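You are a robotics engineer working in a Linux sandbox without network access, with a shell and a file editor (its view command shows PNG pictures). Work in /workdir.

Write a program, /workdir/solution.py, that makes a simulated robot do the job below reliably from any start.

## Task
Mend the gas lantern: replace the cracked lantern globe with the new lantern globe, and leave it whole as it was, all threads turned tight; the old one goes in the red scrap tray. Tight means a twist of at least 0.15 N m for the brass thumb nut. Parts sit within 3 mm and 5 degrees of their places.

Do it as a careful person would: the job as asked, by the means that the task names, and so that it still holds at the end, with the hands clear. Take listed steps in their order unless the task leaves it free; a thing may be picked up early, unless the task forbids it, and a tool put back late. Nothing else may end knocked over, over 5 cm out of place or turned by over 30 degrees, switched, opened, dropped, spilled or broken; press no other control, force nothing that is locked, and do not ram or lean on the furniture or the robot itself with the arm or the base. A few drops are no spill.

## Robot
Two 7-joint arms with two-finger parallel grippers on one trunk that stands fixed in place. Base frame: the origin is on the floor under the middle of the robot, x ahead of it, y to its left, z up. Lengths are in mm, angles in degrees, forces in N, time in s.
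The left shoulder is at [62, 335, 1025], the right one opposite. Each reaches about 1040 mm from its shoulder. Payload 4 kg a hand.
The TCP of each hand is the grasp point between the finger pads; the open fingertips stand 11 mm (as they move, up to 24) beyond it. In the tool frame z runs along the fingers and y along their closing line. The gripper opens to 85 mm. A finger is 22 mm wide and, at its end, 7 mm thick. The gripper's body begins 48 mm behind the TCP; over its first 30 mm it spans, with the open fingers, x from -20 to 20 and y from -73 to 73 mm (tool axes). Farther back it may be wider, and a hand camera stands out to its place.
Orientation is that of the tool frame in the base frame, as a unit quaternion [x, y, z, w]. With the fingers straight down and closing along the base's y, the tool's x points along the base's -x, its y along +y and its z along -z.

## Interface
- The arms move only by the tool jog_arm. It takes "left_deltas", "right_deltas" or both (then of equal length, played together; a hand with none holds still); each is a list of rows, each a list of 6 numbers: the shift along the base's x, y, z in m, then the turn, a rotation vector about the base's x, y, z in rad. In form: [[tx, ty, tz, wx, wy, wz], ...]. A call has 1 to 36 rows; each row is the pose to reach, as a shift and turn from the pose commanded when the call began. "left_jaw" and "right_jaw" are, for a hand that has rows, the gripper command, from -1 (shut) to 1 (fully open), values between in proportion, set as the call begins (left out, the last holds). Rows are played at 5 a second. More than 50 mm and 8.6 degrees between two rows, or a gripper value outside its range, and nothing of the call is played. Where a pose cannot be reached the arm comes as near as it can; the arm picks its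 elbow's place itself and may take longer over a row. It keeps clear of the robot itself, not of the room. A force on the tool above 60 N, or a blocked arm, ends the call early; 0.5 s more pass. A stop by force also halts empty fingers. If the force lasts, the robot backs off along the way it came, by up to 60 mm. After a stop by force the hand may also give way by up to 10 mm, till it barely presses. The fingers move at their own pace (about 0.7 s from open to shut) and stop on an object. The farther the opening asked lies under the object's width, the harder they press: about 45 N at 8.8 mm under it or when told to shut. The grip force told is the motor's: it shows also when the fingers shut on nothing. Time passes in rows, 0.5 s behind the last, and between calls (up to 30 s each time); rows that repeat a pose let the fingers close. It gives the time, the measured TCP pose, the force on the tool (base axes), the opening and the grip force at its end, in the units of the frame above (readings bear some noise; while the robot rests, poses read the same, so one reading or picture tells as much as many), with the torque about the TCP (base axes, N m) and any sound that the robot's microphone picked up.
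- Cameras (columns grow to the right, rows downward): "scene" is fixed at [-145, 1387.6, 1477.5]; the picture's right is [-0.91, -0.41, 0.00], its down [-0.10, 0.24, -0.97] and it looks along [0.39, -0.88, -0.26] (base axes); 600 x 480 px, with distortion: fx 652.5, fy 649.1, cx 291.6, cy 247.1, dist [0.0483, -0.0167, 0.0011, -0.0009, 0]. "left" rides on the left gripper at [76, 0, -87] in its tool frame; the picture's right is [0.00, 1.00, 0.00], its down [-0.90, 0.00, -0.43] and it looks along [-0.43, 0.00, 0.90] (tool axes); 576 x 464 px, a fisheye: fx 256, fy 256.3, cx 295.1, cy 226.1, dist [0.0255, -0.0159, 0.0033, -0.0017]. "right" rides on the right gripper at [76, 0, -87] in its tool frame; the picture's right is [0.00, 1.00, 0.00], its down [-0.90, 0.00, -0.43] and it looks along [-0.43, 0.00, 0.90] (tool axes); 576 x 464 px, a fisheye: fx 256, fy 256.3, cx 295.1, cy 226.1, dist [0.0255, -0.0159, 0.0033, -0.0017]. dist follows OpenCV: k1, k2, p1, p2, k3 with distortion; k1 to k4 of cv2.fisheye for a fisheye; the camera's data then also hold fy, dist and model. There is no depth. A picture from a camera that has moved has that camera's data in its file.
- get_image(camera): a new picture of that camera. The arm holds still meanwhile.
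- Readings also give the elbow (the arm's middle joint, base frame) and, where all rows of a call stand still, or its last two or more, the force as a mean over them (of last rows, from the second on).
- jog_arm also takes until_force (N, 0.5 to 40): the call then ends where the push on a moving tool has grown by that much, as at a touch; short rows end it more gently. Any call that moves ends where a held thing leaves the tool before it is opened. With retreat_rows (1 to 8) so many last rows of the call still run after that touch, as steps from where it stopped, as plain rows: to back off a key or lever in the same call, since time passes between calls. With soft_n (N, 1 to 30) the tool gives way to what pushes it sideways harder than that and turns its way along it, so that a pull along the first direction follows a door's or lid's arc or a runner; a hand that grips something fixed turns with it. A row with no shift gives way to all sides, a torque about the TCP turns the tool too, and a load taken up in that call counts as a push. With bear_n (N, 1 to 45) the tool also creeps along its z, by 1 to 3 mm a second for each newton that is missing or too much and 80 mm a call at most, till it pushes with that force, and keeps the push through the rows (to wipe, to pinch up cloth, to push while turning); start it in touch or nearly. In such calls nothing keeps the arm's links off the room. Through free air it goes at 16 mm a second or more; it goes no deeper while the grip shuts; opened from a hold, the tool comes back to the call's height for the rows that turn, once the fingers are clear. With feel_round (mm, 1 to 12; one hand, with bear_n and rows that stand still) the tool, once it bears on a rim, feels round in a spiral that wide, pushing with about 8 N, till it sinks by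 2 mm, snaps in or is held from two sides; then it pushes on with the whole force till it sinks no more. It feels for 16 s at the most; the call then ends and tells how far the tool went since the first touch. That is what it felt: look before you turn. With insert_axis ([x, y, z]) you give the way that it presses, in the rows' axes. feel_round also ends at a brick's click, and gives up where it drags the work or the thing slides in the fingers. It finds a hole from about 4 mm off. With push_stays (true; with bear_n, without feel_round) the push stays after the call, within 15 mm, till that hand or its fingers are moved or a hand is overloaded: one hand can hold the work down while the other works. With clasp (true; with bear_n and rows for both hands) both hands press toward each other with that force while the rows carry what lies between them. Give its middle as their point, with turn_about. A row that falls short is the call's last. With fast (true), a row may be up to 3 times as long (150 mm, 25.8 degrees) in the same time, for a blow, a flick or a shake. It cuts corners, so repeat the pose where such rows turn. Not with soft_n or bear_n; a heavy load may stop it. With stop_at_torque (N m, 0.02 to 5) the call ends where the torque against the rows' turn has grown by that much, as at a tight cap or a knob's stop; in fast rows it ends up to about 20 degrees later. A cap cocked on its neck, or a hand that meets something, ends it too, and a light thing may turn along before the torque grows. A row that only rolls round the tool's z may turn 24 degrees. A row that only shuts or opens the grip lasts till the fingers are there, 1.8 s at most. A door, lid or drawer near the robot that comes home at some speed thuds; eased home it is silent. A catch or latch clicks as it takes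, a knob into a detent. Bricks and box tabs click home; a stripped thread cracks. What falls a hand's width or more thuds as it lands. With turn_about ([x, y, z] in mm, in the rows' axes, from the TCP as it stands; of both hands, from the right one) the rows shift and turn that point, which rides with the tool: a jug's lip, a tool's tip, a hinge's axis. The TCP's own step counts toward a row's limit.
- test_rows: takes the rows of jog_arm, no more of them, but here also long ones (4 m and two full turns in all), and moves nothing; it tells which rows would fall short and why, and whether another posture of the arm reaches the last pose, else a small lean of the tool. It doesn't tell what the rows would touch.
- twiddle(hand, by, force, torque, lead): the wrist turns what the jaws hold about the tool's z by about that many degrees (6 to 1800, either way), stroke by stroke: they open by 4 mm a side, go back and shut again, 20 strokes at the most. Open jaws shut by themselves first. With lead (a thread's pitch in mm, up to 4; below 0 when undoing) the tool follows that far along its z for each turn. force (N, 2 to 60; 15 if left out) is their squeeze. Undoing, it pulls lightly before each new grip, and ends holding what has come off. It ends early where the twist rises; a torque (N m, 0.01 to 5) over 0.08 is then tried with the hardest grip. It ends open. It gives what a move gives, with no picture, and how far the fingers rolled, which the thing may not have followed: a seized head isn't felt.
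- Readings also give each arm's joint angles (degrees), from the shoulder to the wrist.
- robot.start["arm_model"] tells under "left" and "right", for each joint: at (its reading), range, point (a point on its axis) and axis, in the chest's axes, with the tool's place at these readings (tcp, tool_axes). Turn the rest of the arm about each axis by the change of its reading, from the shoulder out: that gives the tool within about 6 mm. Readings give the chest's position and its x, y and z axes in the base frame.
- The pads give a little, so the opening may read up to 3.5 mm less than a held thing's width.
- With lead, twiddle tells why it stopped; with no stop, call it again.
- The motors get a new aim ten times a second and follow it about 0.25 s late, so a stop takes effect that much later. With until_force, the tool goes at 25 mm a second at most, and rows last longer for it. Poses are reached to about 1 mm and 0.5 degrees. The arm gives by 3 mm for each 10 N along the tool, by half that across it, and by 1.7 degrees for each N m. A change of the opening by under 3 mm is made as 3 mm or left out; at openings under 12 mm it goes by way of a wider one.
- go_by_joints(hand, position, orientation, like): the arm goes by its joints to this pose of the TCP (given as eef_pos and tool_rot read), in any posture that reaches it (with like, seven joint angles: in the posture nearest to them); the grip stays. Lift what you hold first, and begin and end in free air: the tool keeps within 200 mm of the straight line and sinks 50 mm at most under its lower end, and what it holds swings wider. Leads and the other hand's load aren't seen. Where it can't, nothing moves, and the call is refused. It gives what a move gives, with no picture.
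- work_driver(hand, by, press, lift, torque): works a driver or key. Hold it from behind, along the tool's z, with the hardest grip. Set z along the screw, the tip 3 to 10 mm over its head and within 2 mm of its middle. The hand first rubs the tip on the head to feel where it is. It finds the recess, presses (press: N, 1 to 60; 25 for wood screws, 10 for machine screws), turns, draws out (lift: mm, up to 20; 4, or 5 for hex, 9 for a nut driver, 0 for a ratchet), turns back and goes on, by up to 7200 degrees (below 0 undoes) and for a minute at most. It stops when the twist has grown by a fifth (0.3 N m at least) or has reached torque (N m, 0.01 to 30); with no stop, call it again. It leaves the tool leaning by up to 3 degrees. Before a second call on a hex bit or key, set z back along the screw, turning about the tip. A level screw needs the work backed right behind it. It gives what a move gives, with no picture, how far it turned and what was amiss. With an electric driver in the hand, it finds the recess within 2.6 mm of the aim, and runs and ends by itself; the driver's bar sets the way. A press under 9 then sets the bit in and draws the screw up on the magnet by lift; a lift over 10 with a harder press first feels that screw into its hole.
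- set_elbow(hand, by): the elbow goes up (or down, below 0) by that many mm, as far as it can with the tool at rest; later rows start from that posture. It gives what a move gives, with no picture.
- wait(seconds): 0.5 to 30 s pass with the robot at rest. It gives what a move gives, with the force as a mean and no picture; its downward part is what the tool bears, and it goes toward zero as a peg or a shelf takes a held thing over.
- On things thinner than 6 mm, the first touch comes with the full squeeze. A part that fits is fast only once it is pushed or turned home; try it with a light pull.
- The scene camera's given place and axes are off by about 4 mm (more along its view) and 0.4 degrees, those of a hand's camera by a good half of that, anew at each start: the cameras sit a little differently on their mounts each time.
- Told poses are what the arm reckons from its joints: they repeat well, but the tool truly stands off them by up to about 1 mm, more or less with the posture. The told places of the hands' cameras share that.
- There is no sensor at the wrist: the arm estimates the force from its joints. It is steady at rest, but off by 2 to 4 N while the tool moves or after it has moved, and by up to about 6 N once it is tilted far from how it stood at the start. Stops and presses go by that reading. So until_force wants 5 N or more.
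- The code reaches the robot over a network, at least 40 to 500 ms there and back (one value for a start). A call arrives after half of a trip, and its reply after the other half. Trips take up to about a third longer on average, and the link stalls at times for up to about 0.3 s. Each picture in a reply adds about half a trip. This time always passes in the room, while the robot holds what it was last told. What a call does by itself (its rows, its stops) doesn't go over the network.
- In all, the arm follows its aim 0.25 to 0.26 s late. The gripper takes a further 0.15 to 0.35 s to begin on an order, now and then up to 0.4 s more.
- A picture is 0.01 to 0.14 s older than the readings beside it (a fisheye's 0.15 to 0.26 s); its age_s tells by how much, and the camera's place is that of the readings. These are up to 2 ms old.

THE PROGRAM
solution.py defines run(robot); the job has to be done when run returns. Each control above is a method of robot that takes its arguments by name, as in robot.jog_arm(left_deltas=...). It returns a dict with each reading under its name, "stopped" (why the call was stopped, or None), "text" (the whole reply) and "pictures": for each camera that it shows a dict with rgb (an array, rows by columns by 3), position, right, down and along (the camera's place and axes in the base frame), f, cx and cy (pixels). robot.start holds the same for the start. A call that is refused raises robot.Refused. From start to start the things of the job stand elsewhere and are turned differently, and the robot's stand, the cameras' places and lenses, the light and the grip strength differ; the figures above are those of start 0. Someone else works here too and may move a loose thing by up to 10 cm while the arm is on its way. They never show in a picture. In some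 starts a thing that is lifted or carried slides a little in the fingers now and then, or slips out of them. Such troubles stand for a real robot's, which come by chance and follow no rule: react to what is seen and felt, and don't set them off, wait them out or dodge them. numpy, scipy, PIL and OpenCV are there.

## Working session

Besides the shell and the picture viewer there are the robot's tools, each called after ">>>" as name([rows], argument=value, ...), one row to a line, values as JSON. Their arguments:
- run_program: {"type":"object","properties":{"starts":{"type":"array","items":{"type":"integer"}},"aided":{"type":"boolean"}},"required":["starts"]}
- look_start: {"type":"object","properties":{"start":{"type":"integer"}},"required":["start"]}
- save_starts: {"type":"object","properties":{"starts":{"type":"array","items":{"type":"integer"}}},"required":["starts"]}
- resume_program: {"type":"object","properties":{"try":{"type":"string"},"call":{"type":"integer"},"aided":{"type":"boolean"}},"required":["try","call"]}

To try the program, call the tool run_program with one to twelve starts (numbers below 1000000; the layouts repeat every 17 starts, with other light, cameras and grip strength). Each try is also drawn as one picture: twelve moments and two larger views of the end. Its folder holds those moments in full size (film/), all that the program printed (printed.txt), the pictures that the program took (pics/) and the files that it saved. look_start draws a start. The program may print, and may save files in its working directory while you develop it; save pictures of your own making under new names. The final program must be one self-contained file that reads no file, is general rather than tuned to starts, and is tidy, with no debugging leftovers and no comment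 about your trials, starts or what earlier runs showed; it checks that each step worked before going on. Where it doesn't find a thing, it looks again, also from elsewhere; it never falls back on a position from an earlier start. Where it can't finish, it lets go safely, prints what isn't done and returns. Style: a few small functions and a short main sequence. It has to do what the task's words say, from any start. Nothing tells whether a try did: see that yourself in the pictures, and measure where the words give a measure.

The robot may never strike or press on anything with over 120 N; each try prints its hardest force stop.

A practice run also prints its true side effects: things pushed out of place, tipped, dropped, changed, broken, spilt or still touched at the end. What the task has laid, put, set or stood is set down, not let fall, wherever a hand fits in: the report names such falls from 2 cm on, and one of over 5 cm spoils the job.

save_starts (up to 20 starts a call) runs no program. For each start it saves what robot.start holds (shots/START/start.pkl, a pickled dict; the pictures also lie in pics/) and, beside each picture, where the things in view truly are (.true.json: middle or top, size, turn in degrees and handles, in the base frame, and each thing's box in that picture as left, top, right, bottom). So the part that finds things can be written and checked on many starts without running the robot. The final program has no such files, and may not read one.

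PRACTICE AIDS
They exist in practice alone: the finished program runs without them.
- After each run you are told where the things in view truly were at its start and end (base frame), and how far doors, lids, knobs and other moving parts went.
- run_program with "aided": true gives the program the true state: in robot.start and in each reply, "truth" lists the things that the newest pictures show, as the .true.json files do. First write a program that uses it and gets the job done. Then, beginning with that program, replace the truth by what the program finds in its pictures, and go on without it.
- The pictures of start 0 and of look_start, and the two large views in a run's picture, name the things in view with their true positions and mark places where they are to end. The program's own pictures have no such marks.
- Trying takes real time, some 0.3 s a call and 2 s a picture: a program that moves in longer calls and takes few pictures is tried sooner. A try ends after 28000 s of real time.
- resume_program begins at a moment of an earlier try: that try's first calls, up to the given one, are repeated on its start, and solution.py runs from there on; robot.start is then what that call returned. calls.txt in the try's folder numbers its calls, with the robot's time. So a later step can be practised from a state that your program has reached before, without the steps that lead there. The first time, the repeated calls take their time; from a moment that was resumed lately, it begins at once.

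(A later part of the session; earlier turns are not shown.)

View /workdir/pics/z1.png

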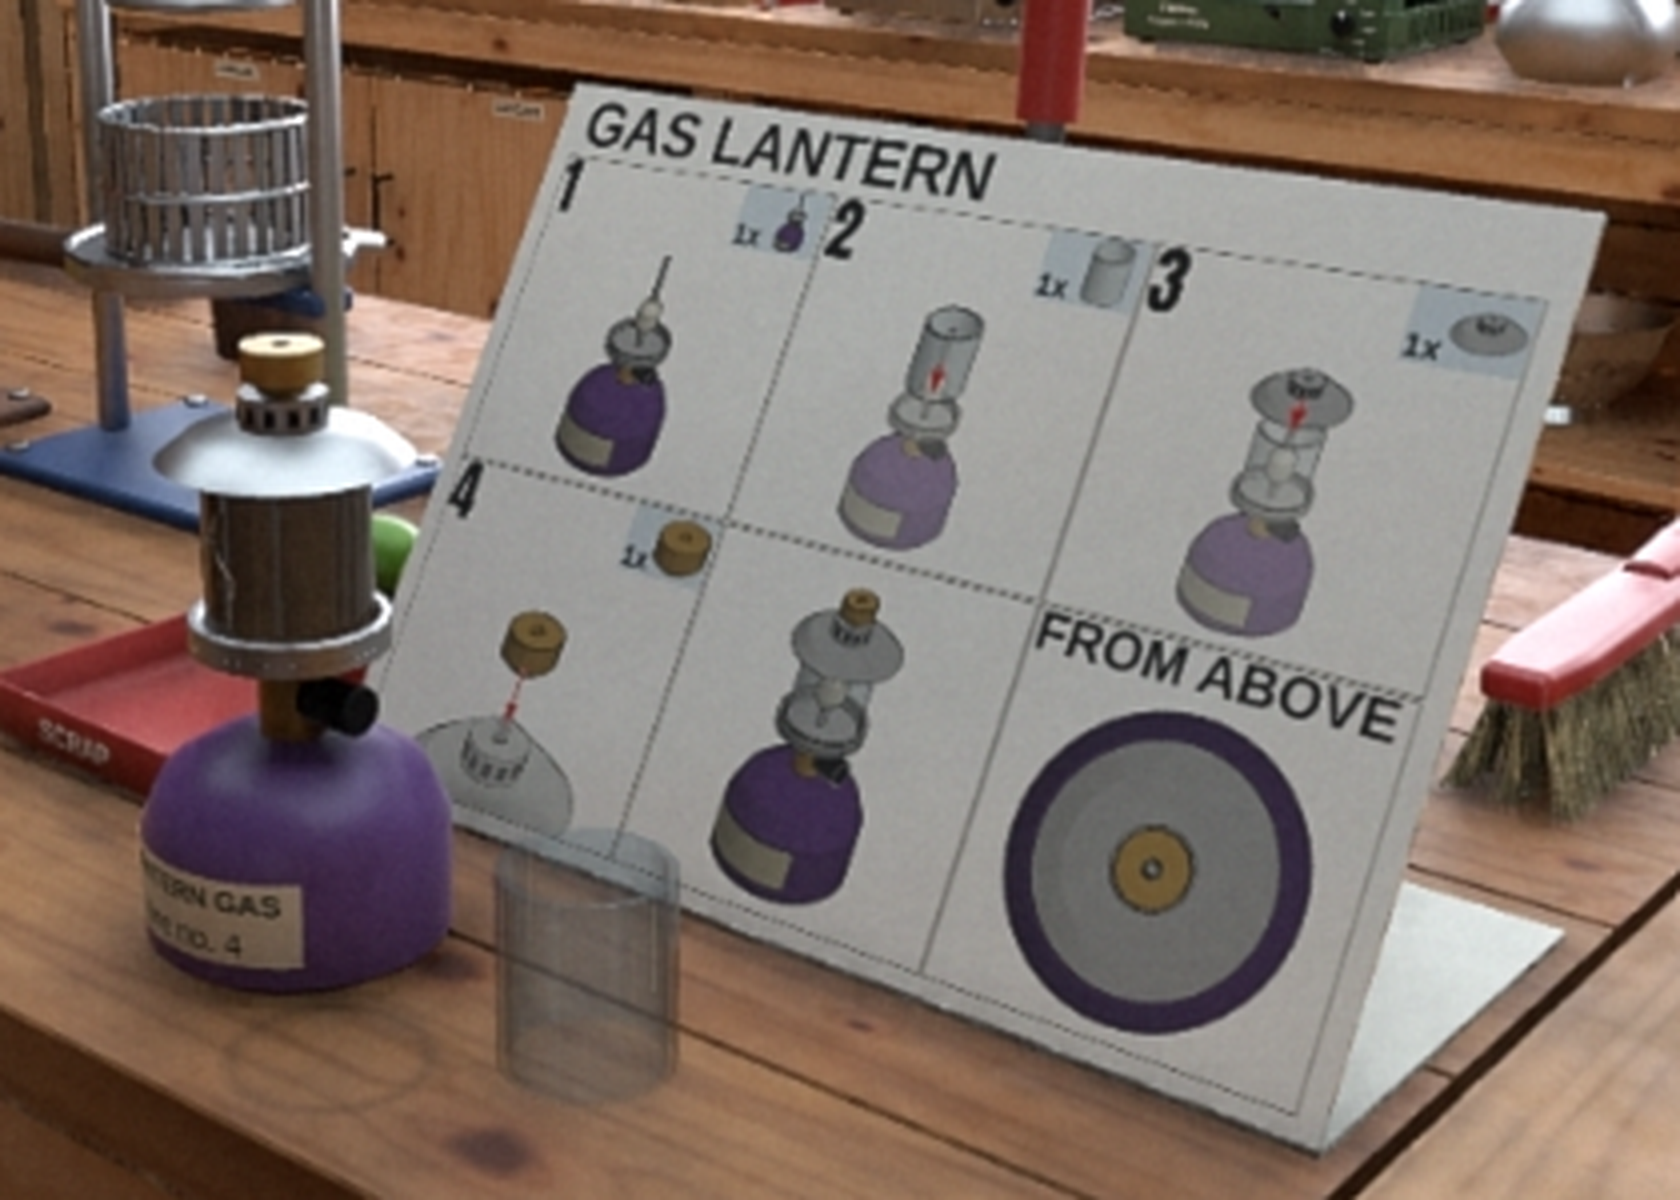

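View /workdir/pics/m_left_0.png

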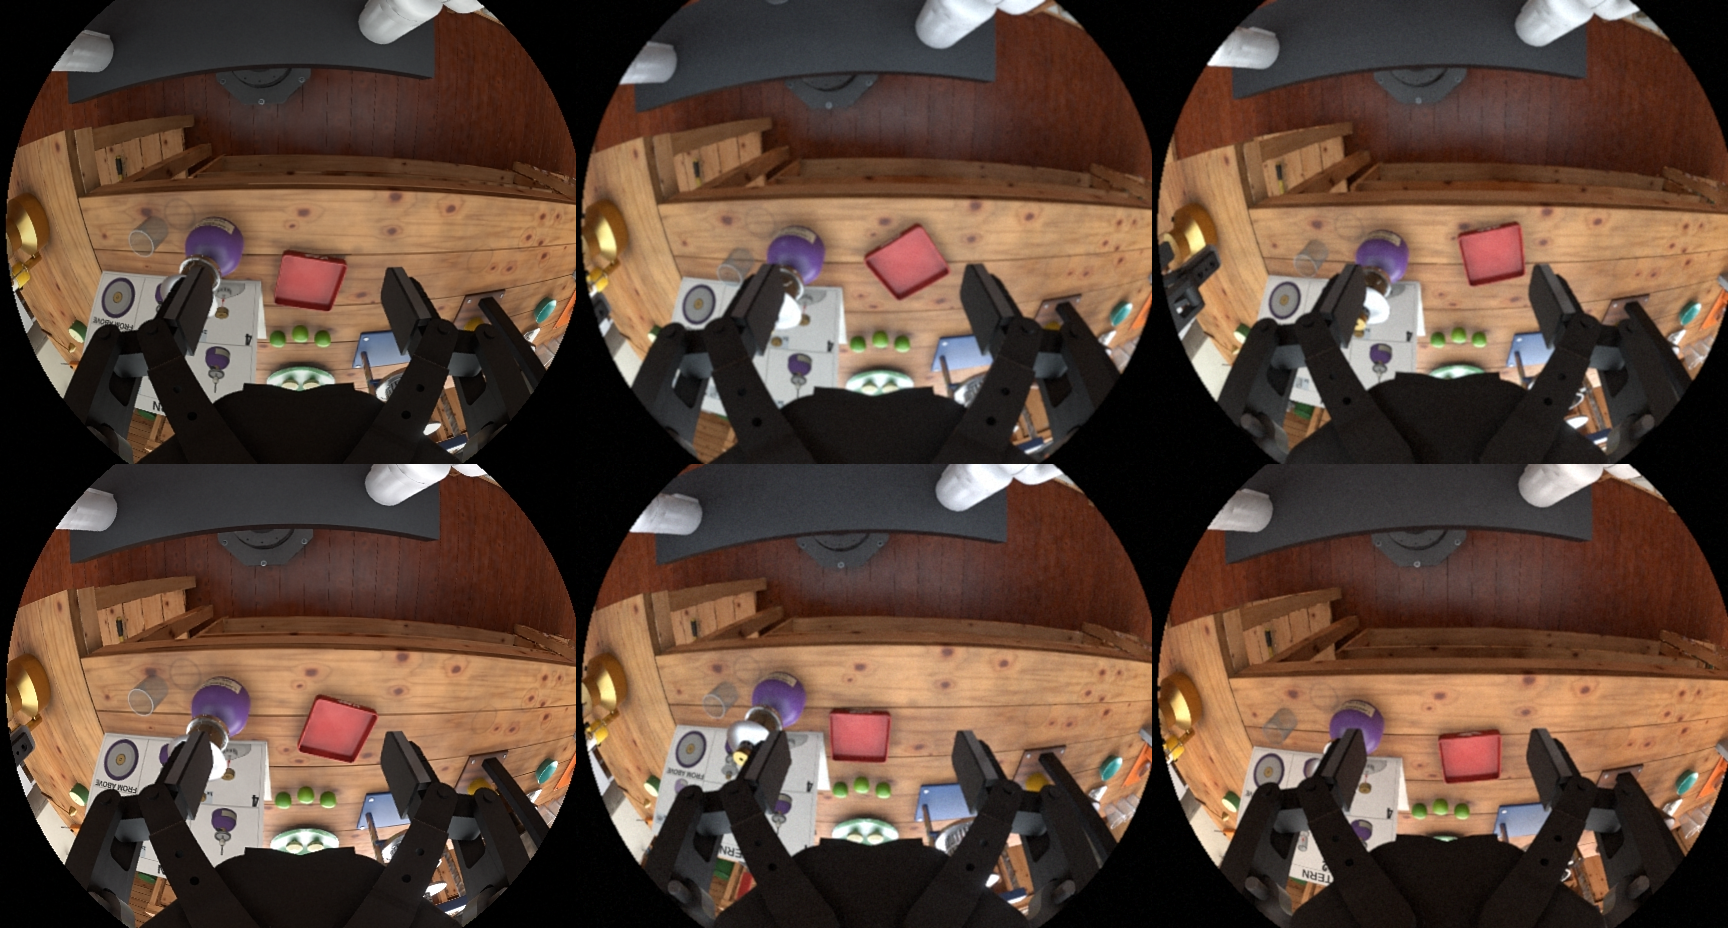

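```bash
mkdir -p /workdir/dev; cd /workdir; cat > dev/base.py <<'EOF'
import numpy as np, cv2, pickle
from scipy.spatial.transform import Rotation as Rot

DOWN = Rot.from_quat([0, 1, 0, 0])
def down(yaw=0., lean=0.):
    return Rot.from_euler('z', yaw, degrees=True) * Rot.from_euler('y', lean, degrees=True) * DOWN

class Bot:
    def __init__(s, robot):
        s.r = robot; s.last = robot.start; s.n = 0; s.truth = {}
        s.note(robot.start)
    def note(s, rep):
        if 'left_eef_pos' in rep: s.last = rep
        for t in rep.get('truth', []) or []:
            if 'centre' in t: s.truth[t['name']] = t
        return rep
    def pos(s, h): return np.array(s.last[h + '_eef_pos'], float)
    def rot(s, h): return Rot.from_quat(s.last[h + '_tool_rot'])
    def show(s, h, tag=''):
        l = s.last
        e = (s.rot(h) * DOWN.inv()).as_rotvec(degrees=True).round(1)
        print(tag, 't', l['time_s'], h, l[h+'_eef_pos'], e, 'F', l[h+'_wrist_force'], 'M', l[h+'_moment'], 'w', l[h+'_width'], l[h+'_finger_force'], 'stop', l['stopped'], 'j', l[h+'_joint angles'])
    def go(s, h, p=None, R=None, jaw=None, step=30., turn=8., hold=0, **kw):
        p0, R0 = s.pos(h), s.rot(h)
        d = np.zeros(3) if p is None else np.array(p, float) - p0
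        w = np.zeros(3) if R is None else (R * R0.inv()).as_rotvec()
        n = int(max(1, np.ceil(np.linalg.norm(d) / step), np.ceil(np.degrees(np.linalg.norm(w)) / turn)))
        n = min(n, 36 - hold)
        rows = [list(np.r_[d / 1000, w] * (i + 1) / n) for i in range(n)]
        rows += [rows[-1]] * hold
        a = {h + '_deltas': rows}
        if jaw is not None: a[h + '_jaw'] = float(np.clip(jaw / 42.5 - 1, -1, 1))
        rep = s.note(s.r.jog_arm(**a, **kw))
        s.show(h, 'go')
        return rep
    def pic(s, cam, tag=''):
        rep = s.note(s.r.get_image(camera=cam))
        p = rep['pictures'][cam]
        s.n += 1
        pickle.dump(dict(pic=p, truth=dict(s.truth), read={k: v for k, v in s.last.items() if k != 'pictures'}), open(f'p{s.n:03d}_{cam}_{tag}.pkl', 'wb'))
        return p
EOF
cat > dev/e1.py <<'EOF'
def run(robot):
    b = Bot(robot)
    print(robot.start.keys())
    L = np.array(b.truth['brass thumb nut']['centre'])
    b.go('left', b.pos('left') + [0, 120, 0])
    r = b.go('right', L + [-60, 0, 110], down())
    print(r.keys(), r['pictures'].keys()); print(r['text'])
    b.pic('right', 'a')
    b.go('right', L + [0, 0, 60], down())
    b.pic('right', 'b')
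    b.go('right', L + [0, 0, 25], down(), jaw=50)
    b.pic('right', 'c')
    b.go('right', L + [0, 0, 10], down())
    b.pic('right', 'd')
    b.pic('left', 'd')
    b.pic('scene', 'd')
    r = b.note(robot.twiddle(hand='right', by=-90, force=30, lead=-1.0))
    print(r['text'])
    b.pic('right', 'e')
    b.pic('scene', 'e')
    print(b.truth)
EOF
cat dev/base.py dev/e1.py > solution.py
```

```text
(no output)
```

>>> run_program(starts=[4], aided=true)

```text
start 4: the program ran to its end; ended at 32 s after 14 calls; force stops 0; side effects: none; picture: runs/002_start4/film.png
truly, at the start (base frame, mm): new lantern globe middle [501.0, -187.0, 894.0], turned -16.0 degrees; lantern hood middle [505.0, -50.0, 1046.0], turned -90.0 degrees; brass thumb nut middle [505.0, -50.0, 1066.0], turned -90.0 degrees; cracked lantern globe middle [505.0, -50.0, 1006.0], turned -90.0 degrees; red scrap tray top [604.0, 115.0, 864.0], turned -93.0 degrees; purple gas lantern middle [505.0, -50.0, 964.0], turned -90.0 degrees
truly, at the end (base frame, mm): new lantern globe middle [501.0, -187.0, 894.0], turned -16.0 degrees; lantern hood middle [507.0, -50.0, 1046.0], turned 1.0 degrees; brass thumb nut middle [507.0, -50.0, 1066.0], turned -88.0 degrees; cracked lantern globe middle [507.0, -50.0, 1006.0], turned -87.0 degrees; red scrap tray top [604.0, 115.0, 864.0], turned -93.0 degrees; purple gas lantern middle [507.0, -50.0, 964.0], turned -88.0 degrees; lantern leaflet middle [694.0, -180.0, 993.0], turned -90.0 degrees; red scrap tray middle [604.0, 115.0, 872.0], turned -93.0 degrees; green lime middle [769.0, 61.0, 880.0], turned 108.0 degrees; roti press handle middle [840.0, -140.0, 1017.0], turned to -0.0 degrees (shut 0.0, open 80.0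); green lime middle [749.0, 116.0, 880.0], turned 108.0 degrees; green lime middle [769.0, 171.0, 880.0], turned 108.0 degrees
truly, parts that move: roti press handle turns from 0 (shut) to 80 (open) degrees: -0 at the start, -0 to -0 on the way, -0 at the end
-0.1  0.2  0.1] F [-0.3, -0.4, 0.5] M [0.14, 0.08, -0.08] w 50.3 0.1 stop None j [30.6, 30.5, -2.8, 59.9, 1.4, 89.9, 147.1]
time_s: 31.2
left_eef_pos: [349.5, 260.1, 1241.6]
left_tool_rot: [-0.001, 1.0, 0.0, 0.0]
left_wrist_force: [-0.5, -0.5, -0.2]
left_mean force: [-0.58, -0.43, -0.21]
left_moment: [0.17, -0.31, -0.05]
left_width: 85.2
left_finger_force: 0.1
left_joint angles: [14.7, 0.2, 1.4, 70.2, 0.0, 109.6, 166.6]
left_elbow: [63.1, 335.0, 1446.0]
right_eef_pos: [505.3, -49.1, 1075.8]
right_tool_rot: [0.263, 0.965, -0.001, 0.001]
right_wrist_force: [0.7, -0.2, 0.5]
right_mean force: [0.71, -0.26, 0.45]
right_moment: [0.07, 0.26, -0.12]
right_width: 44.9
right_finger_force: 0.0
right_joint angles: [29.5, 30.6, -5.2, 59.9, 2.8, 89.7, 115.5]
right_elbow: [247.9, -230.0, 1387.0]
chest position: [0.0, 0.0, 1024.8]
chest axes: [[1.0, 0.0, 0.0], [0.0, 1.0, 0.0], [0.0, 0.0, 1.0]]
fingers rolled: -90.0
strokes: 2
{'new lantern globe': {'name': 'new lantern globe', 'centre': [501.0, -187.0, 894.0], 'size': [58.0, 58.0, 68.0], 'yaw': -16.0, 'tilt': 0, 'foot_top_z': [860.0, 928.0]}, 'lantern hood': {'name': 'lantern hood', 'centre': [507.0, -50.0, 1046.0], 'size': [86.0, 86.0, 24.0], 'yaw': 1.0, 'tilt': 0, 'foot_top_z': [1034.0, 1058.0]}, 'brass thumb nut': {'name': 'brass thumb nut', 'centre': [507.0, -50.0, 1066.0], 'size': [28.0, 28.0, 16.0], 'yaw': -88.0, 'tilt': 0, 'foot_top_z': [1058.0, 1074.0]}, 'cracked lantern globe': {'name': 'cracked lantern globe', 'centre': [507.0, -50.0, 1006.0], 'size': [58.0, 58.0, 68.0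], 'yaw': -87.0, 'tilt': 0, 'foot_top_z': [972.0, 1040.0]}, 'purple gas lantern': {'name': 'purple gas lantern', 'centre': [507.0, -50.0, 964.0], 'size': [108.0, 108.0, 209.0], 'yaw': -88.0, 'tilt': 0, 'foot_top_z': [860.0, 1069.0]}, 'lantern leaflet': {'name': 'lantern leaflet', 'centre': [694.0, -180.0, 993.0], 'size': [420.0, 193.0, 265.0], 'yaw': -90.0, 'tilt': 0, 'foot_top_z': [860.0, 1125.0]}, 'red scrap tray': {'name': 'red scrap tray', 'centre': [604.0, 115.0, 872.0], 'size': [130.0, 130.0, 25.0], 'yaw': -93.0, 'tilt': 0, 'foot_top_z': [860.0, 885.0]}, 'roti press handle': {'name': 'roti press handle', 'centre': [840.0, -140.0, 1017.0], 'handles': [[838.0, -140.0, 1162.0]], 'moves': 'turns', 'axis': [0.0, 1.0, 0.0], 'pivot': [820.0, -140.0, 908.0], 'now': -0.0, 'shut_open': [0.0, 80.0]}, 'green lime': {'name': 'green lime', 'centre': [769.0, 171.0, 880.0], 'size': [46.0, 44.0, 42.0], 'yaw': 108.0, 'tilt': 61, 'foot_top_z': [843.0, 917.0]}}
```

```bash
cd /workdir/runs/002_start4; ls -R . | head -60; cat calls.txt; head -c 4000 printed.txt
```

```text
.:
calls.txt
film
film.png
p001_right_a.pkl
p002_right_b.pkl
p003_right_c.pkl
p004_right_d.pkl
p005_left_d.pkl
p006_scene_d.pkl
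p007_right_e.pkl
p008_scene_e.pkl
pics
printed.txt
solution.py

./film:
00_0s.png
01_0s.png
02_7s.png
03_7s.png
04_8s.png
05_8s.png
06_31s.png
07_31s.png
08_32s.png
09_32s.png
10_32s.png
11_32s.png

./pics:
000_left.json
000_left.png
000_right.json
000_right.png
000_scene.json
000_scene.png
003_right.json
003_right.png
005_right.json
005_right.png
008_right.json
008_right.png
010_right.json
010_right.png
011_left.json
011_left.png
012_scene.json
012_scene.png
015_right.json
015_right.png
016_scene.json
016_scene.png
1 1.4 s jog_arm
2 3.3 s jog_arm
3 3.5 s get_image
4 4.8 s jog_arm
5 5.0 s get_image
6 6.6 s jog_arm
7 6.8 s get_image
8 7.8 s jog_arm
9 7.9 s get_image
10 8.2 s get_image
11 8.5 s get_image
12 31.2 s twiddle
13 31.4 s get_image
14 31.6 s get_image
dict_keys(['stopped', 'text', 'time_s', 'left_eef_pos', 'left_tool_rot', 'left_wrist_force', 'left_moment', 'left_width', 'left_finger_force', 'left_joint angles', 'left_elbow', 'right_eef_pos', 'right_tool_rot', 'right_wrist_force', 'right_moment', 'right_width', 'right_finger_force', 'right_joint angles', 'right_elbow', 'chest position', 'chest axes', 'truth', 'pictures', 'arm_model'])
go t 1.4 left [349.0, 260.2, 1241.7] [-0.2  0.   0.1] F [-0.8, -0.4, 1.7] M [0.17, -0.36, -0.09] w 85.2 0.1 stop None j [14.6, 0.1, 1.5, 70.3, -0.2, 109.6, 166.7]
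go t 3.3 right [445.5, -49.8, 1175.2] [-0.1  0.2  0.1] F [0.4, -0.6, 0.2] M [0.14, -0.02, -0.12] w 85.2 0.1 stop None j [33.6, 24.4, -4.4, 51.6, 1.9, 104.3, 142.9]
dict_keys(['stopped', 'text', 'time_s', 'left_eef_pos', 'left_tool_rot', 'left_wrist_force', 'left_moment', 'left_width', 'left_finger_force', 'left_joint angles', 'left_elbow', 'right_eef_pos', 'right_tool_rot', 'right_wrist_force', 'right_moment', 'right_width', 'right_finger_force', 'right_joint angles', 'right_elbow', "right joints allow a turn about the tool's z of", 'chest position', 'chest axes', 'truth', 'pictures']) dict_keys([])
time_s: 3.3
left_eef_pos: [349.4, 260.1, 1241.7]
left_tool_rot: [-0.001, 1.0, 0.0, 0.0]
left_wrist_force: [-1.1, -0.4, 1.2]
left_moment: [0.14, -0.42, 0.03]
left_width: 85.2
left_finger_force: 0.1
left_joint angles: [14.8, 0.2, 1.4, 70.2, 0.0, 109.6, 166.6]
left_elbow: [63.1, 335.0, 1446.0]
right_eef_pos: [445.5, -49.8, 1175.2]
right_tool_rot: [-0.001, 1.0, -0.001, -0.002]
right_wrist_force: [0.4, -0.6, 0.2]
right_moment: [0.14, -0.02, -0.12]
right_width: 85.2
right_finger_force: 0.1
right_joint angles: [33.6, 24.4, -4.4, 51.6, 1.9, 104.3, 142.9]
right_elbow: [207.0, -238.9, 1408.2]
right joints allow a turn about the tool's z of: [350.0, -40.0]
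chest position: [0.0, 0.0, 1024.8]
chest axes: [[1.0, 0.0, 0.0], [0.0, 1.0, 0.0], [0.0, 0.0, 1.0]]
go t 4.8 right [505.1, -50.8, 1126.1] [ 0.2 -0.1  0. ] F [0.7, 0.3, 0.5] M [-0.13, 0.22, -0.03] w 85.2 0.0 stop None j [29.9, 30.7, -4.3, 50.4, 2.1, 98.7, 146.7]
go t 6.6 right [503.7, -49.7, 1091.7] [ 0.2 -0.2  0.1] F [0.5, -0.4, 0.1] M [0.18, 0.11, -0.02] w 50.3 0.2 stop None j [29.7, 30.0, -4.8, 58.0, 2.4, 91.8, 146.3]
go t 7.8 right [505.2, -50.0, 1076.4] [-0.1  0.2  0.1] F [-0.3, -0.4, 0.5] M [0.14, 0.08, -0.08] w 50.3 0.1 stop None j [30.6, 30.5, -2.8, 59.9, 1.4, 89.9, 147.1]
time_s: 31.2
left_eef_pos: [349.5, 260.1, 1241.6]
left_tool_rot: [-0.001, 1.0, 0.0, 0.0]
left_wrist_force: [-0.5, -0.5, -0.2]
left_mean force: [-0.58, -0.43, -0.21]
left_moment: [0.17, -0.31, -0.05]
left_width: 85.2
left_finger_force: 0.1
left_joint angles: [14.7, 0.2, 1.4, 70.2, 0.0, 109.6, 166.6]
left_elbow: [63.1, 335.0, 1446.0]
right_eef_pos: [505.3, -49.1, 1075.8]
right_tool_rot: [0.263, 0.965, -0.001, 0.001]
right_wrist_force: [0.7, -0.2, 0.5]
right_mean force: [0.71, -0.26, 0.45]
right_moment: [0.07, 0.26, -0.12]
right_width: 44.9
right_finger_force: 0.0
right_joint angles: [29.5, 30.6, -5.2, 59.9, 2.8, 89.7, 115.5]
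right_elbow: [247.9, -230.0, 1387.0]
chest position: [0.0, 0.0, 1024.8]
chest axes: [[1.0, 0.0, 0.0], [0.0, 1.0, 0.0], [0.0, 0.0, 1.0]]
fingers rolled: -90.0
strokes: 2
{'new lantern globe': {'name': 'new lantern globe', 'centre': [501.0, -187.0, 894.0], 'size': [58.0, 58.0, 68.0], 'yaw': -16.0, 'tilt': 0, 'foot_top_z': [860.0, 928.0]}, 'lantern hood': {'name': 'lantern hood', 'centre': [507.0, -50.0, 1046.0], 'size': [86.0, 86.0, 24.0], 'yaw': 1.0, 'tilt': 0, 'foot_top_z': [1034.0, 1058.0]}, 'brass thumb nut': {'name': 'brass thumb nut', 'centre': [507.0, -50.0, 1066.0], 'size': [28.0, 28.0, 16.0], 'yaw': -88.0, 'tilt': 0, 'foot_top_z': [1058.0, 1074.0]}, 'cracked lantern globe': {'name': 'cracked lantern globe', 'centre': [507.0, -50.0, 1006.0], 'size': [58.0, 58.0, 68.0], 'yaw': -87.0, 'tilt': 0, 'foot_top_z': [972.0, 1040.0]}, 'purple gas lantern': {'name': 'purple gas lantern', 'centre': [507.0, -50.0, 964.0], 'size': [108.0, 108.0, 209.0], 'yaw': -
```

View /workdir/runs/002_start4/film.png

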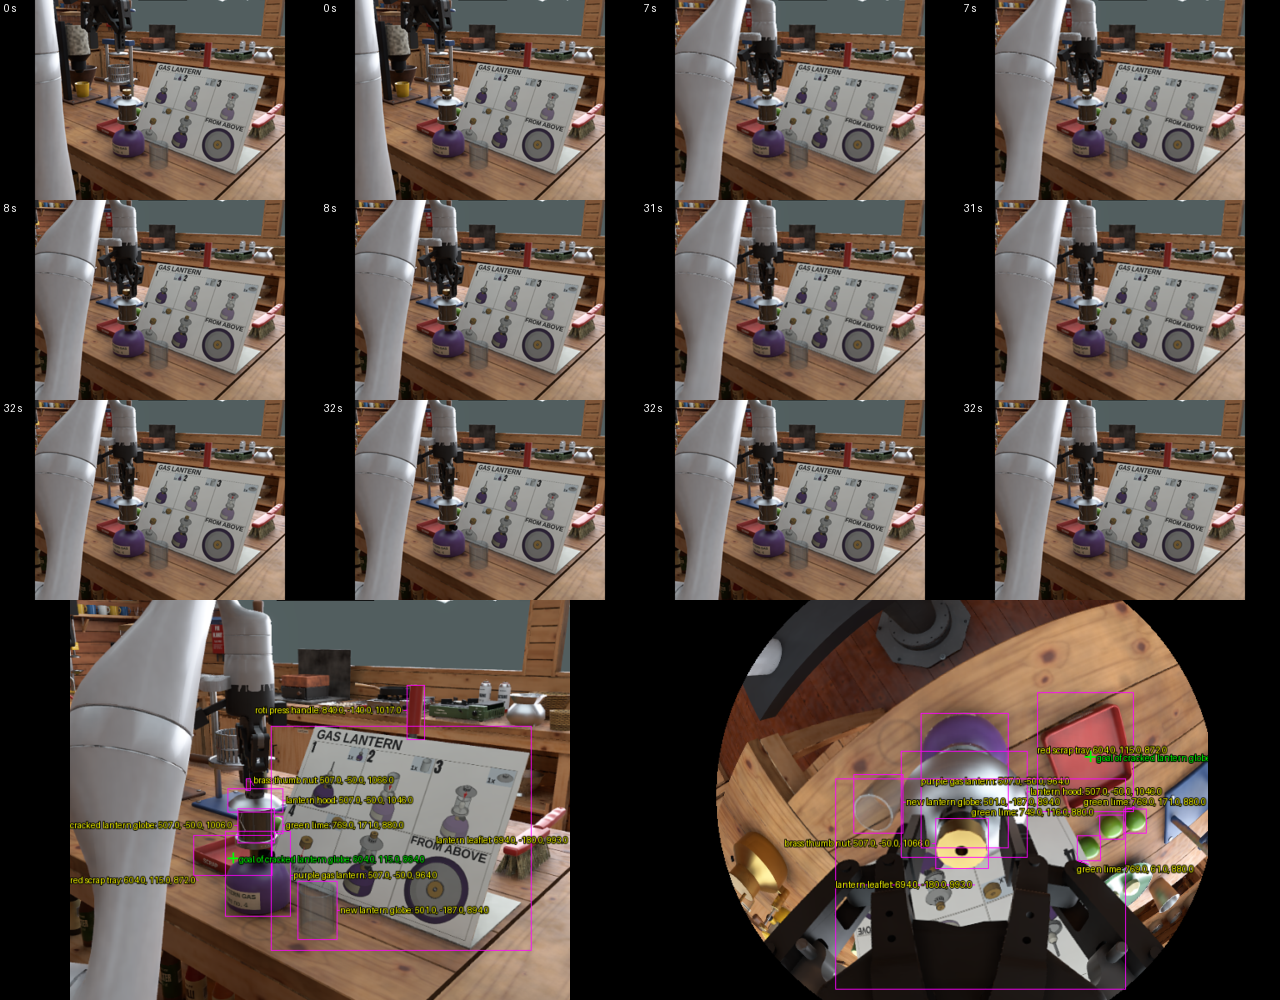

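```bash
cd /workdir; cat > dev/mont.py <<'EOF'
import sys
from PIL import Image
# usage: mont.py out cols scale [crop l,t,r,b|-] files...
out, cols, sc, crop = sys.argv[1], int(sys.argv[2]), float(sys.argv[3]), sys.argv[4]
ims = [Image.open(f).convert('RGB') for f in sys.argv[5:]]
if crop != '-': ims = [i.crop(tuple(map(int, crop.split(',')))) for i in ims]
ims = [i.resize((int(i.width*sc), int(i.height*sc)), Image.LANCZOS) for i in ims]
w, h = max(i.width for i in ims), max(i.height for i in ims)
M = Image.new('RGB', (w*cols, h*((len(ims)+cols-1)//cols)))
for k, i in enumerate(ims): M.paste(i, ((k%cols)*w, (k//cols)*h))
M.save(out)
EOF
cd runs/002_start4/pics; python3 /workdir/dev/mont.py /workdir/pics/a.png 3 1 - 003_right.png 005_right.png 008_right.png 010_right.png 015_right.png 011_left.png;  python3 /workdir/dev/mont.py /workdir/pics/b.png 2 4 150,130,300,330 012_scene.png 016_scene.png
```

```text
(no output)
```

View /workdir/pics/a.png

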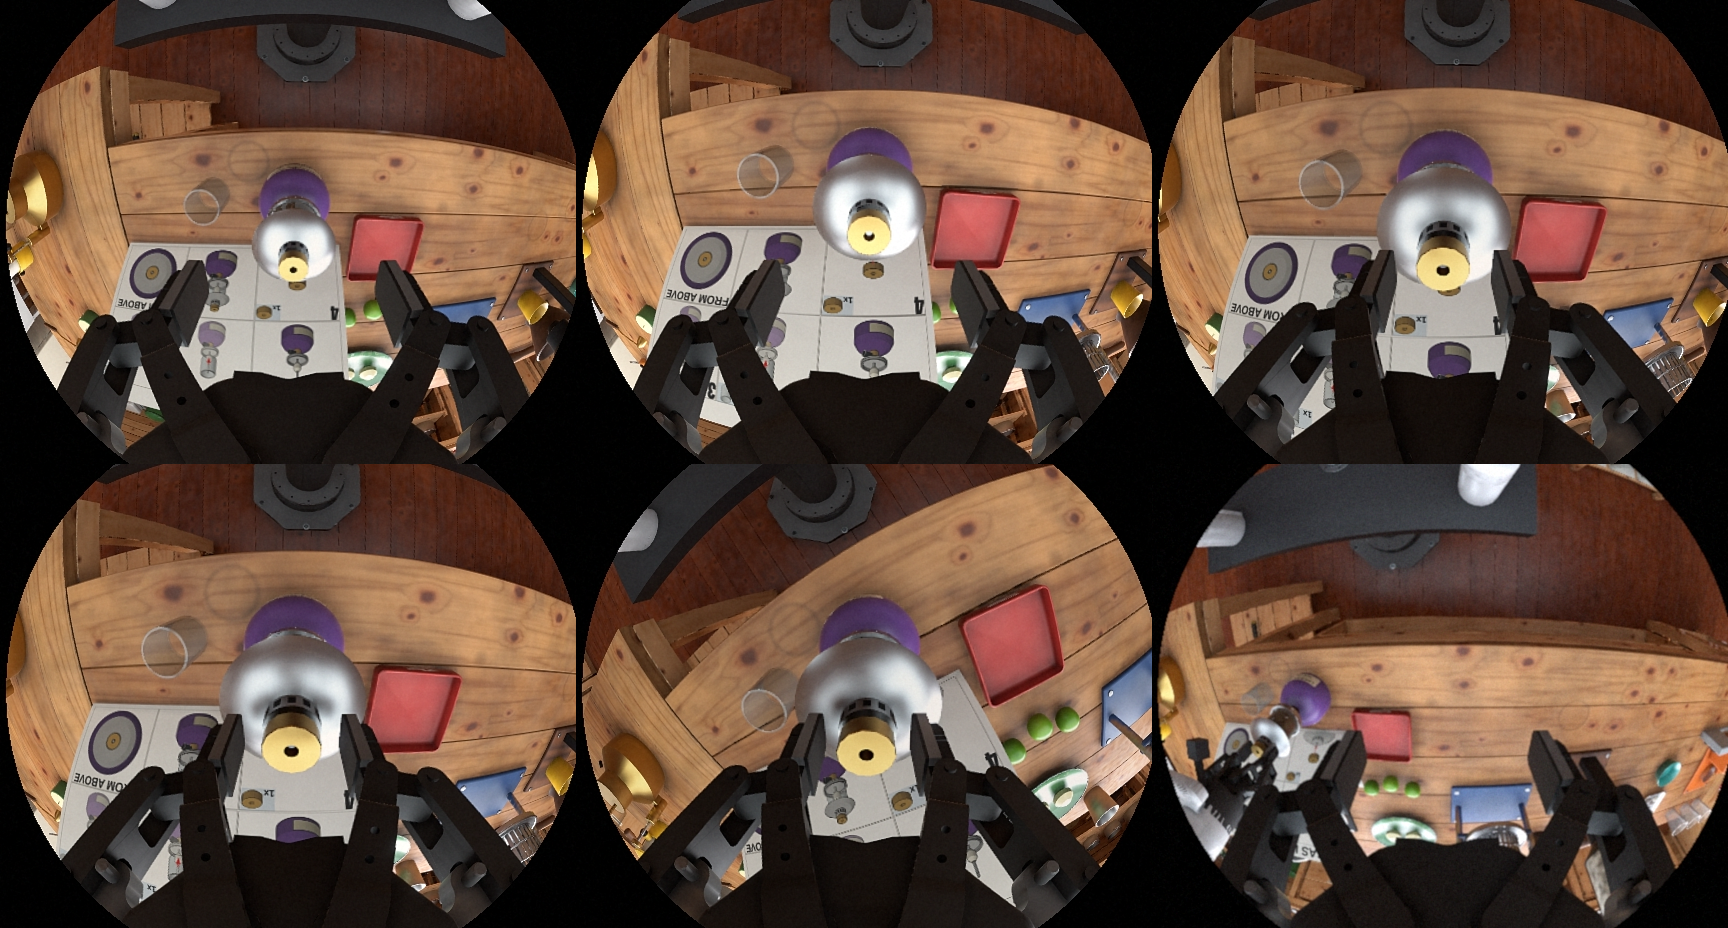

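View /workdir/pics/b.png

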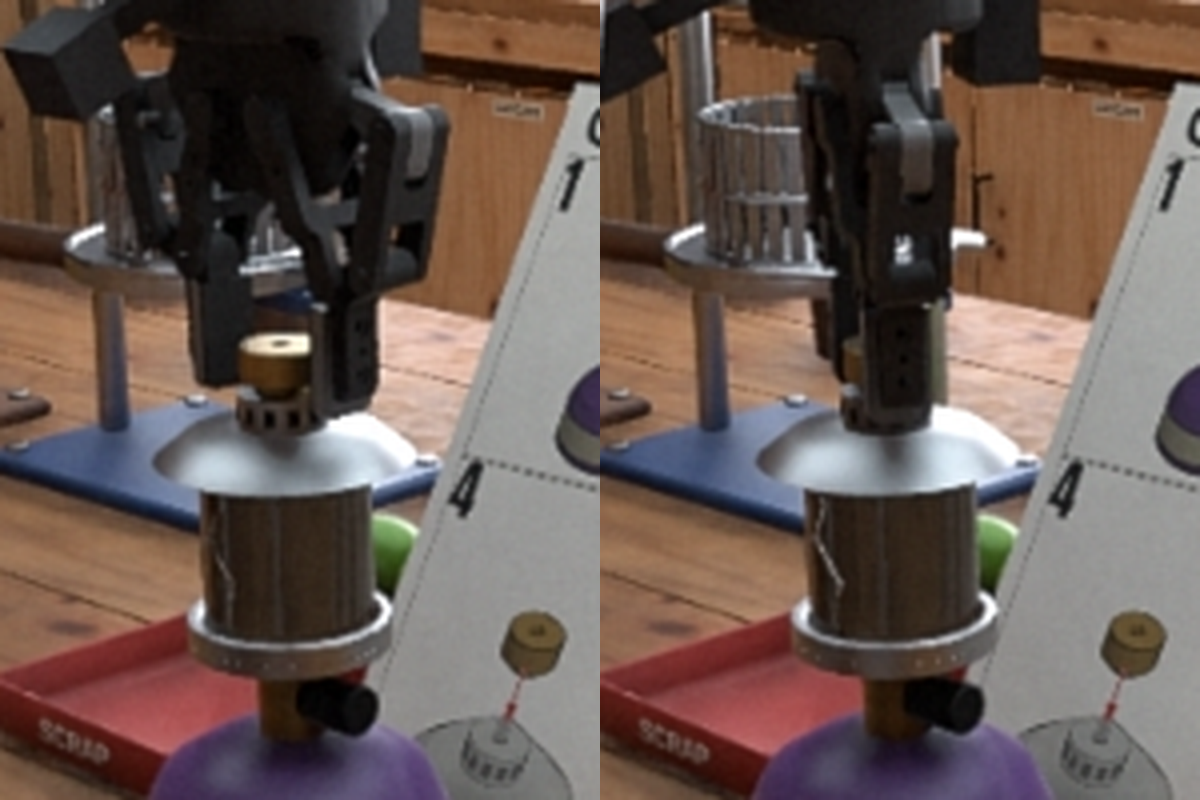

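```bash
cd /workdir; cat >> dev/base.py <<'EOF'
    def tr(s, *names, cam='scene'):
        s.note(s.r.get_image(camera=cam))
        print('   TRUTH', '; '.join(f"{n.split()[0] if 'globe' in n else n.split()[-1]} {t['centre']} yaw {t.get('yaw')} tilt {t.get('tilt')}" for n, t in s.truth.items() if any(k in n for k in names)))
    def wait(s, h, t=1.0):
        r = s.note(s.r.wait(seconds=t)); print('   wait', r[h+'_mean force'], r[h+'_moment'], r[h+'_eef_pos'], r[h+'_width']); return r
EOF
cat > dev/e2.py <<'EOF'
def run(robot):
    b = Bot(robot)
    L = np.array(b.truth['brass thumb nut']['centre'])
    b.go('left', b.pos('left') + [0, 120, 0])
    b.go('right', L + [0, 0, 60], down(-90), hold=2)
    P = L + [0, 0, 17.5]
    b.go('right', P, down(-90), jaw=45, hold=2)
    b.go('right', P, down(-90), hold=2)
    b.wait('right')
    b.go('right', None, None, jaw=0, hold=5)
    b.wait('right')
    b.tr('nut', 'gas', 'hood')
    b.go('right', P + [0, 0, 6], down(-90), hold=2)
    b.wait('right')
    b.tr('nut', 'gas', 'hood')
    b.go('right', P, down(-90), hold=2)
    b.wait('right')
    for a in (-85, -80, -70, -60):
        b.go('right', P, down(a), turn=3, hold=2)
        b.tr('nut', 'gas', 'hood')
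    r = b.go('right', None, None, bear_n=25, hold=10)
    for a in (-55, -50, -40, -20, 0):
        b.go('right', None, down(a), turn=3, hold=2, bear_n=25)
        b.tr('nut', 'gas', 'hood')
    print(b.last['text'])
EOF
cat dev/base.py dev/e2.py > solution.py
```

```text
(no output)
```

>>> run_program(starts=[4], aided=true)

```text
start 4: the program ran to its end; ended at 42 s after 32 calls; force stops 0; side effects: gl hood is still touched; gl nut is still touched; picture: runs/003_start4/film.png
truly, at the start (base frame, mm): new lantern globe middle [501.0, -187.0, 894.0], turned -16.0 degrees; lantern hood middle [505.0, -50.0, 1046.0], turned -90.0 degrees; brass thumb nut middle [505.0, -50.0, 1066.0], turned -90.0 degrees; cracked lantern globe middle [505.0, -50.0, 1006.0], turned -90.0 degrees; red scrap tray top [604.0, 115.0, 864.0], turned -93.0 degrees; purple gas lantern middle [505.0, -50.0, 964.0], turned -90.0 degrees
truly, at the end (base frame, mm): new lantern globe middle [501.0, -187.0, 894.0], turned -16.0 degrees; lantern hood middle [506.0, -51.0, 1046.0], turned -58.0 degrees; brass thumb nut middle [506.0, -50.0, 1066.0], turned -3.0 degrees; cracked lantern globe middle [506.0, -50.0, 1006.0], turned -60.0 degrees; red scrap tray top [604.0, 115.0, 864.0], turned -93.0 degrees; purple gas lantern middle [505.0, -50.0, 964.0], turned -60.0 degrees; lantern leaflet middle [694.0, -180.0, 993.0], turned -90.0 degrees; red scrap tray middle [604.0, 115.0, 872.0], turned -93.0 degrees; green lime middle [769.0, 61.0, 880.0], turned 108.0 degrees; roti press handle middle [840.0, -140.0, 1017.0], turned to -0.0 degrees (shut 0.0, open 80.0); green lime middle [749.0, 116.0, 880.0], turned 108.0 degrees; green lime middle [769.0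, 171.0, 880.0], turned 108.0 degrees
truly, parts that move: roti press handle turns from 0 (shut) to 80 (open) degrees: -0 at the start, -0 to -0 on the way, -0 at the end
 0.06, -0.16] w 28.1 46.5 stop None j [33.4, 29.4, 2.7, 60.7, -1.5, 89.1, 88.8]
go t 32.1 right [504.8, -49.9, 1081.3] [  0.   -0.4 -55.4] F [-1.0, -0.8, 24.8] M [-0.03, 0.14, -0.32] w 28.1 47.3 stop None j [33.1, 30.1, 1.7, 59.6, -0.5, 90.2, 93.0]
   TRUTH hood [505.0, -51.0, 1046.0] yaw -60.0 tilt 0; nut [505.0, -50.0, 1066.0] yaw -57.0 tilt 0; lantern [505.0, -50.0, 964.0] yaw -60.0 tilt 0
go t 33.8 right [504.7, -49.9, 1081.1] [ -0.1  -0.2 -49.7] F [-1.0, -0.7, 24.0] M [-0.25, 0.02, -0.33] w 28.1 46.9 stop None j [32.3, 30.2, 0.2, 59.5, 0.1, 90.3, 98.3]
   TRUTH hood [506.0, -51.0, 1046.0] yaw -60.0 tilt 0; nut [505.0, -50.0, 1066.0] yaw -52.0 tilt 0; lantern [505.0, -50.0, 964.0] yaw -60.0 tilt 0
go t 36.0 right [504.7, -50.0, 1081.0] [ -0.1  -0.4 -39.9] F [-3.9, -1.1, 24.0] M [-0.34, -0.07, -0.22] w 28.1 47.3 stop None j [31.2, 30.2, -2.1, 59.6, 1.3, 90.2, 107.1]
   TRUTH hood [506.0, -51.0, 1046.0] yaw -60.0 tilt 0; nut [505.0, -50.0, 1066.0] yaw -43.0 tilt 0; lantern [505.0, -50.0, 964.0] yaw -60.0 tilt 0
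go t 38.7 right [504.6, -50.2, 1080.8] [ -0.1  -0.2 -20.1] F [-3.3, -1.9, 24.4] M [-0.21, 0.28, -0.31] w 27.5 46.8 stop None j [28.6, 30.5, -6.9, 59.4, 3.7, 90.3, 125.3]
   TRUTH hood [506.0, -51.0, 1046.0] yaw -59.0 tilt 0; nut [505.0, -50.0, 1066.0] yaw -24.0 tilt 0; lantern [505.0, -50.0, 964.0] yaw -60.0 tilt 0
go t 41.4 right [504.8, -50.3, 1080.8] [-0.3  0.   0.2] F [-2.2, -1.8, 25.9] M [-0.14, 0.24, -0.12] w 27.5 46.7 stop None j [26.2, 31.0, -11.8, 59.0, 6.3, 90.8, 143.9]
   TRUTH hood [506.0, -51.0, 1046.0] yaw -58.0 tilt 0; nut [506.0, -50.0, 1066.0] yaw -3.0 tilt 0; lantern [505.0, -50.0, 964.0] yaw -60.0 tilt 0
time_s: 41.4
left_eef_pos: [348.4, 260.0, 1242.3]
left_tool_rot: [-0.001, 1.0, 0.0, 0.0]
left_wrist_force: [-1.0, -0.7, 0.2]
left_mean force: [-1.01, -0.7, 0.22]
left_moment: [0.18, -0.38, -0.04]
left_width: 85.2
left_finger_force: 0.1
left_joint angles: [14.7, 0.2, 1.4, 70.1, 0.0, 109.7, 166.6]
left_elbow: [63.1, 335.0, 1446.0]
right_eef_pos: [504.8, -50.3, 1080.8]
right_tool_rot: [-0.002, 1.0, -0.003, 0.0]
right_wrist_force: [-2.2, -1.8, 25.9]
right_mean force: [-2.45, -1.69, 26.01]
right_moment: [-0.14, 0.24, -0.12]
right_width: 27.5
right_finger_force: 46.7
right_joint angles: [26.2, 31.0, -11.8, 59.0, 6.3, 90.8, 143.9]
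right_elbow: [256.0, -239.9, 1386.0]
right joints allow a turn about the tool's z of: [350.0, -40.0]
chest position: [-0.5, 0.0, 1024.8]
chest axes: [[1.0, 0.0, 0.0005], [0.0, 1.0, 0.0], [-0.0005, 0.0, 1.0]]
```

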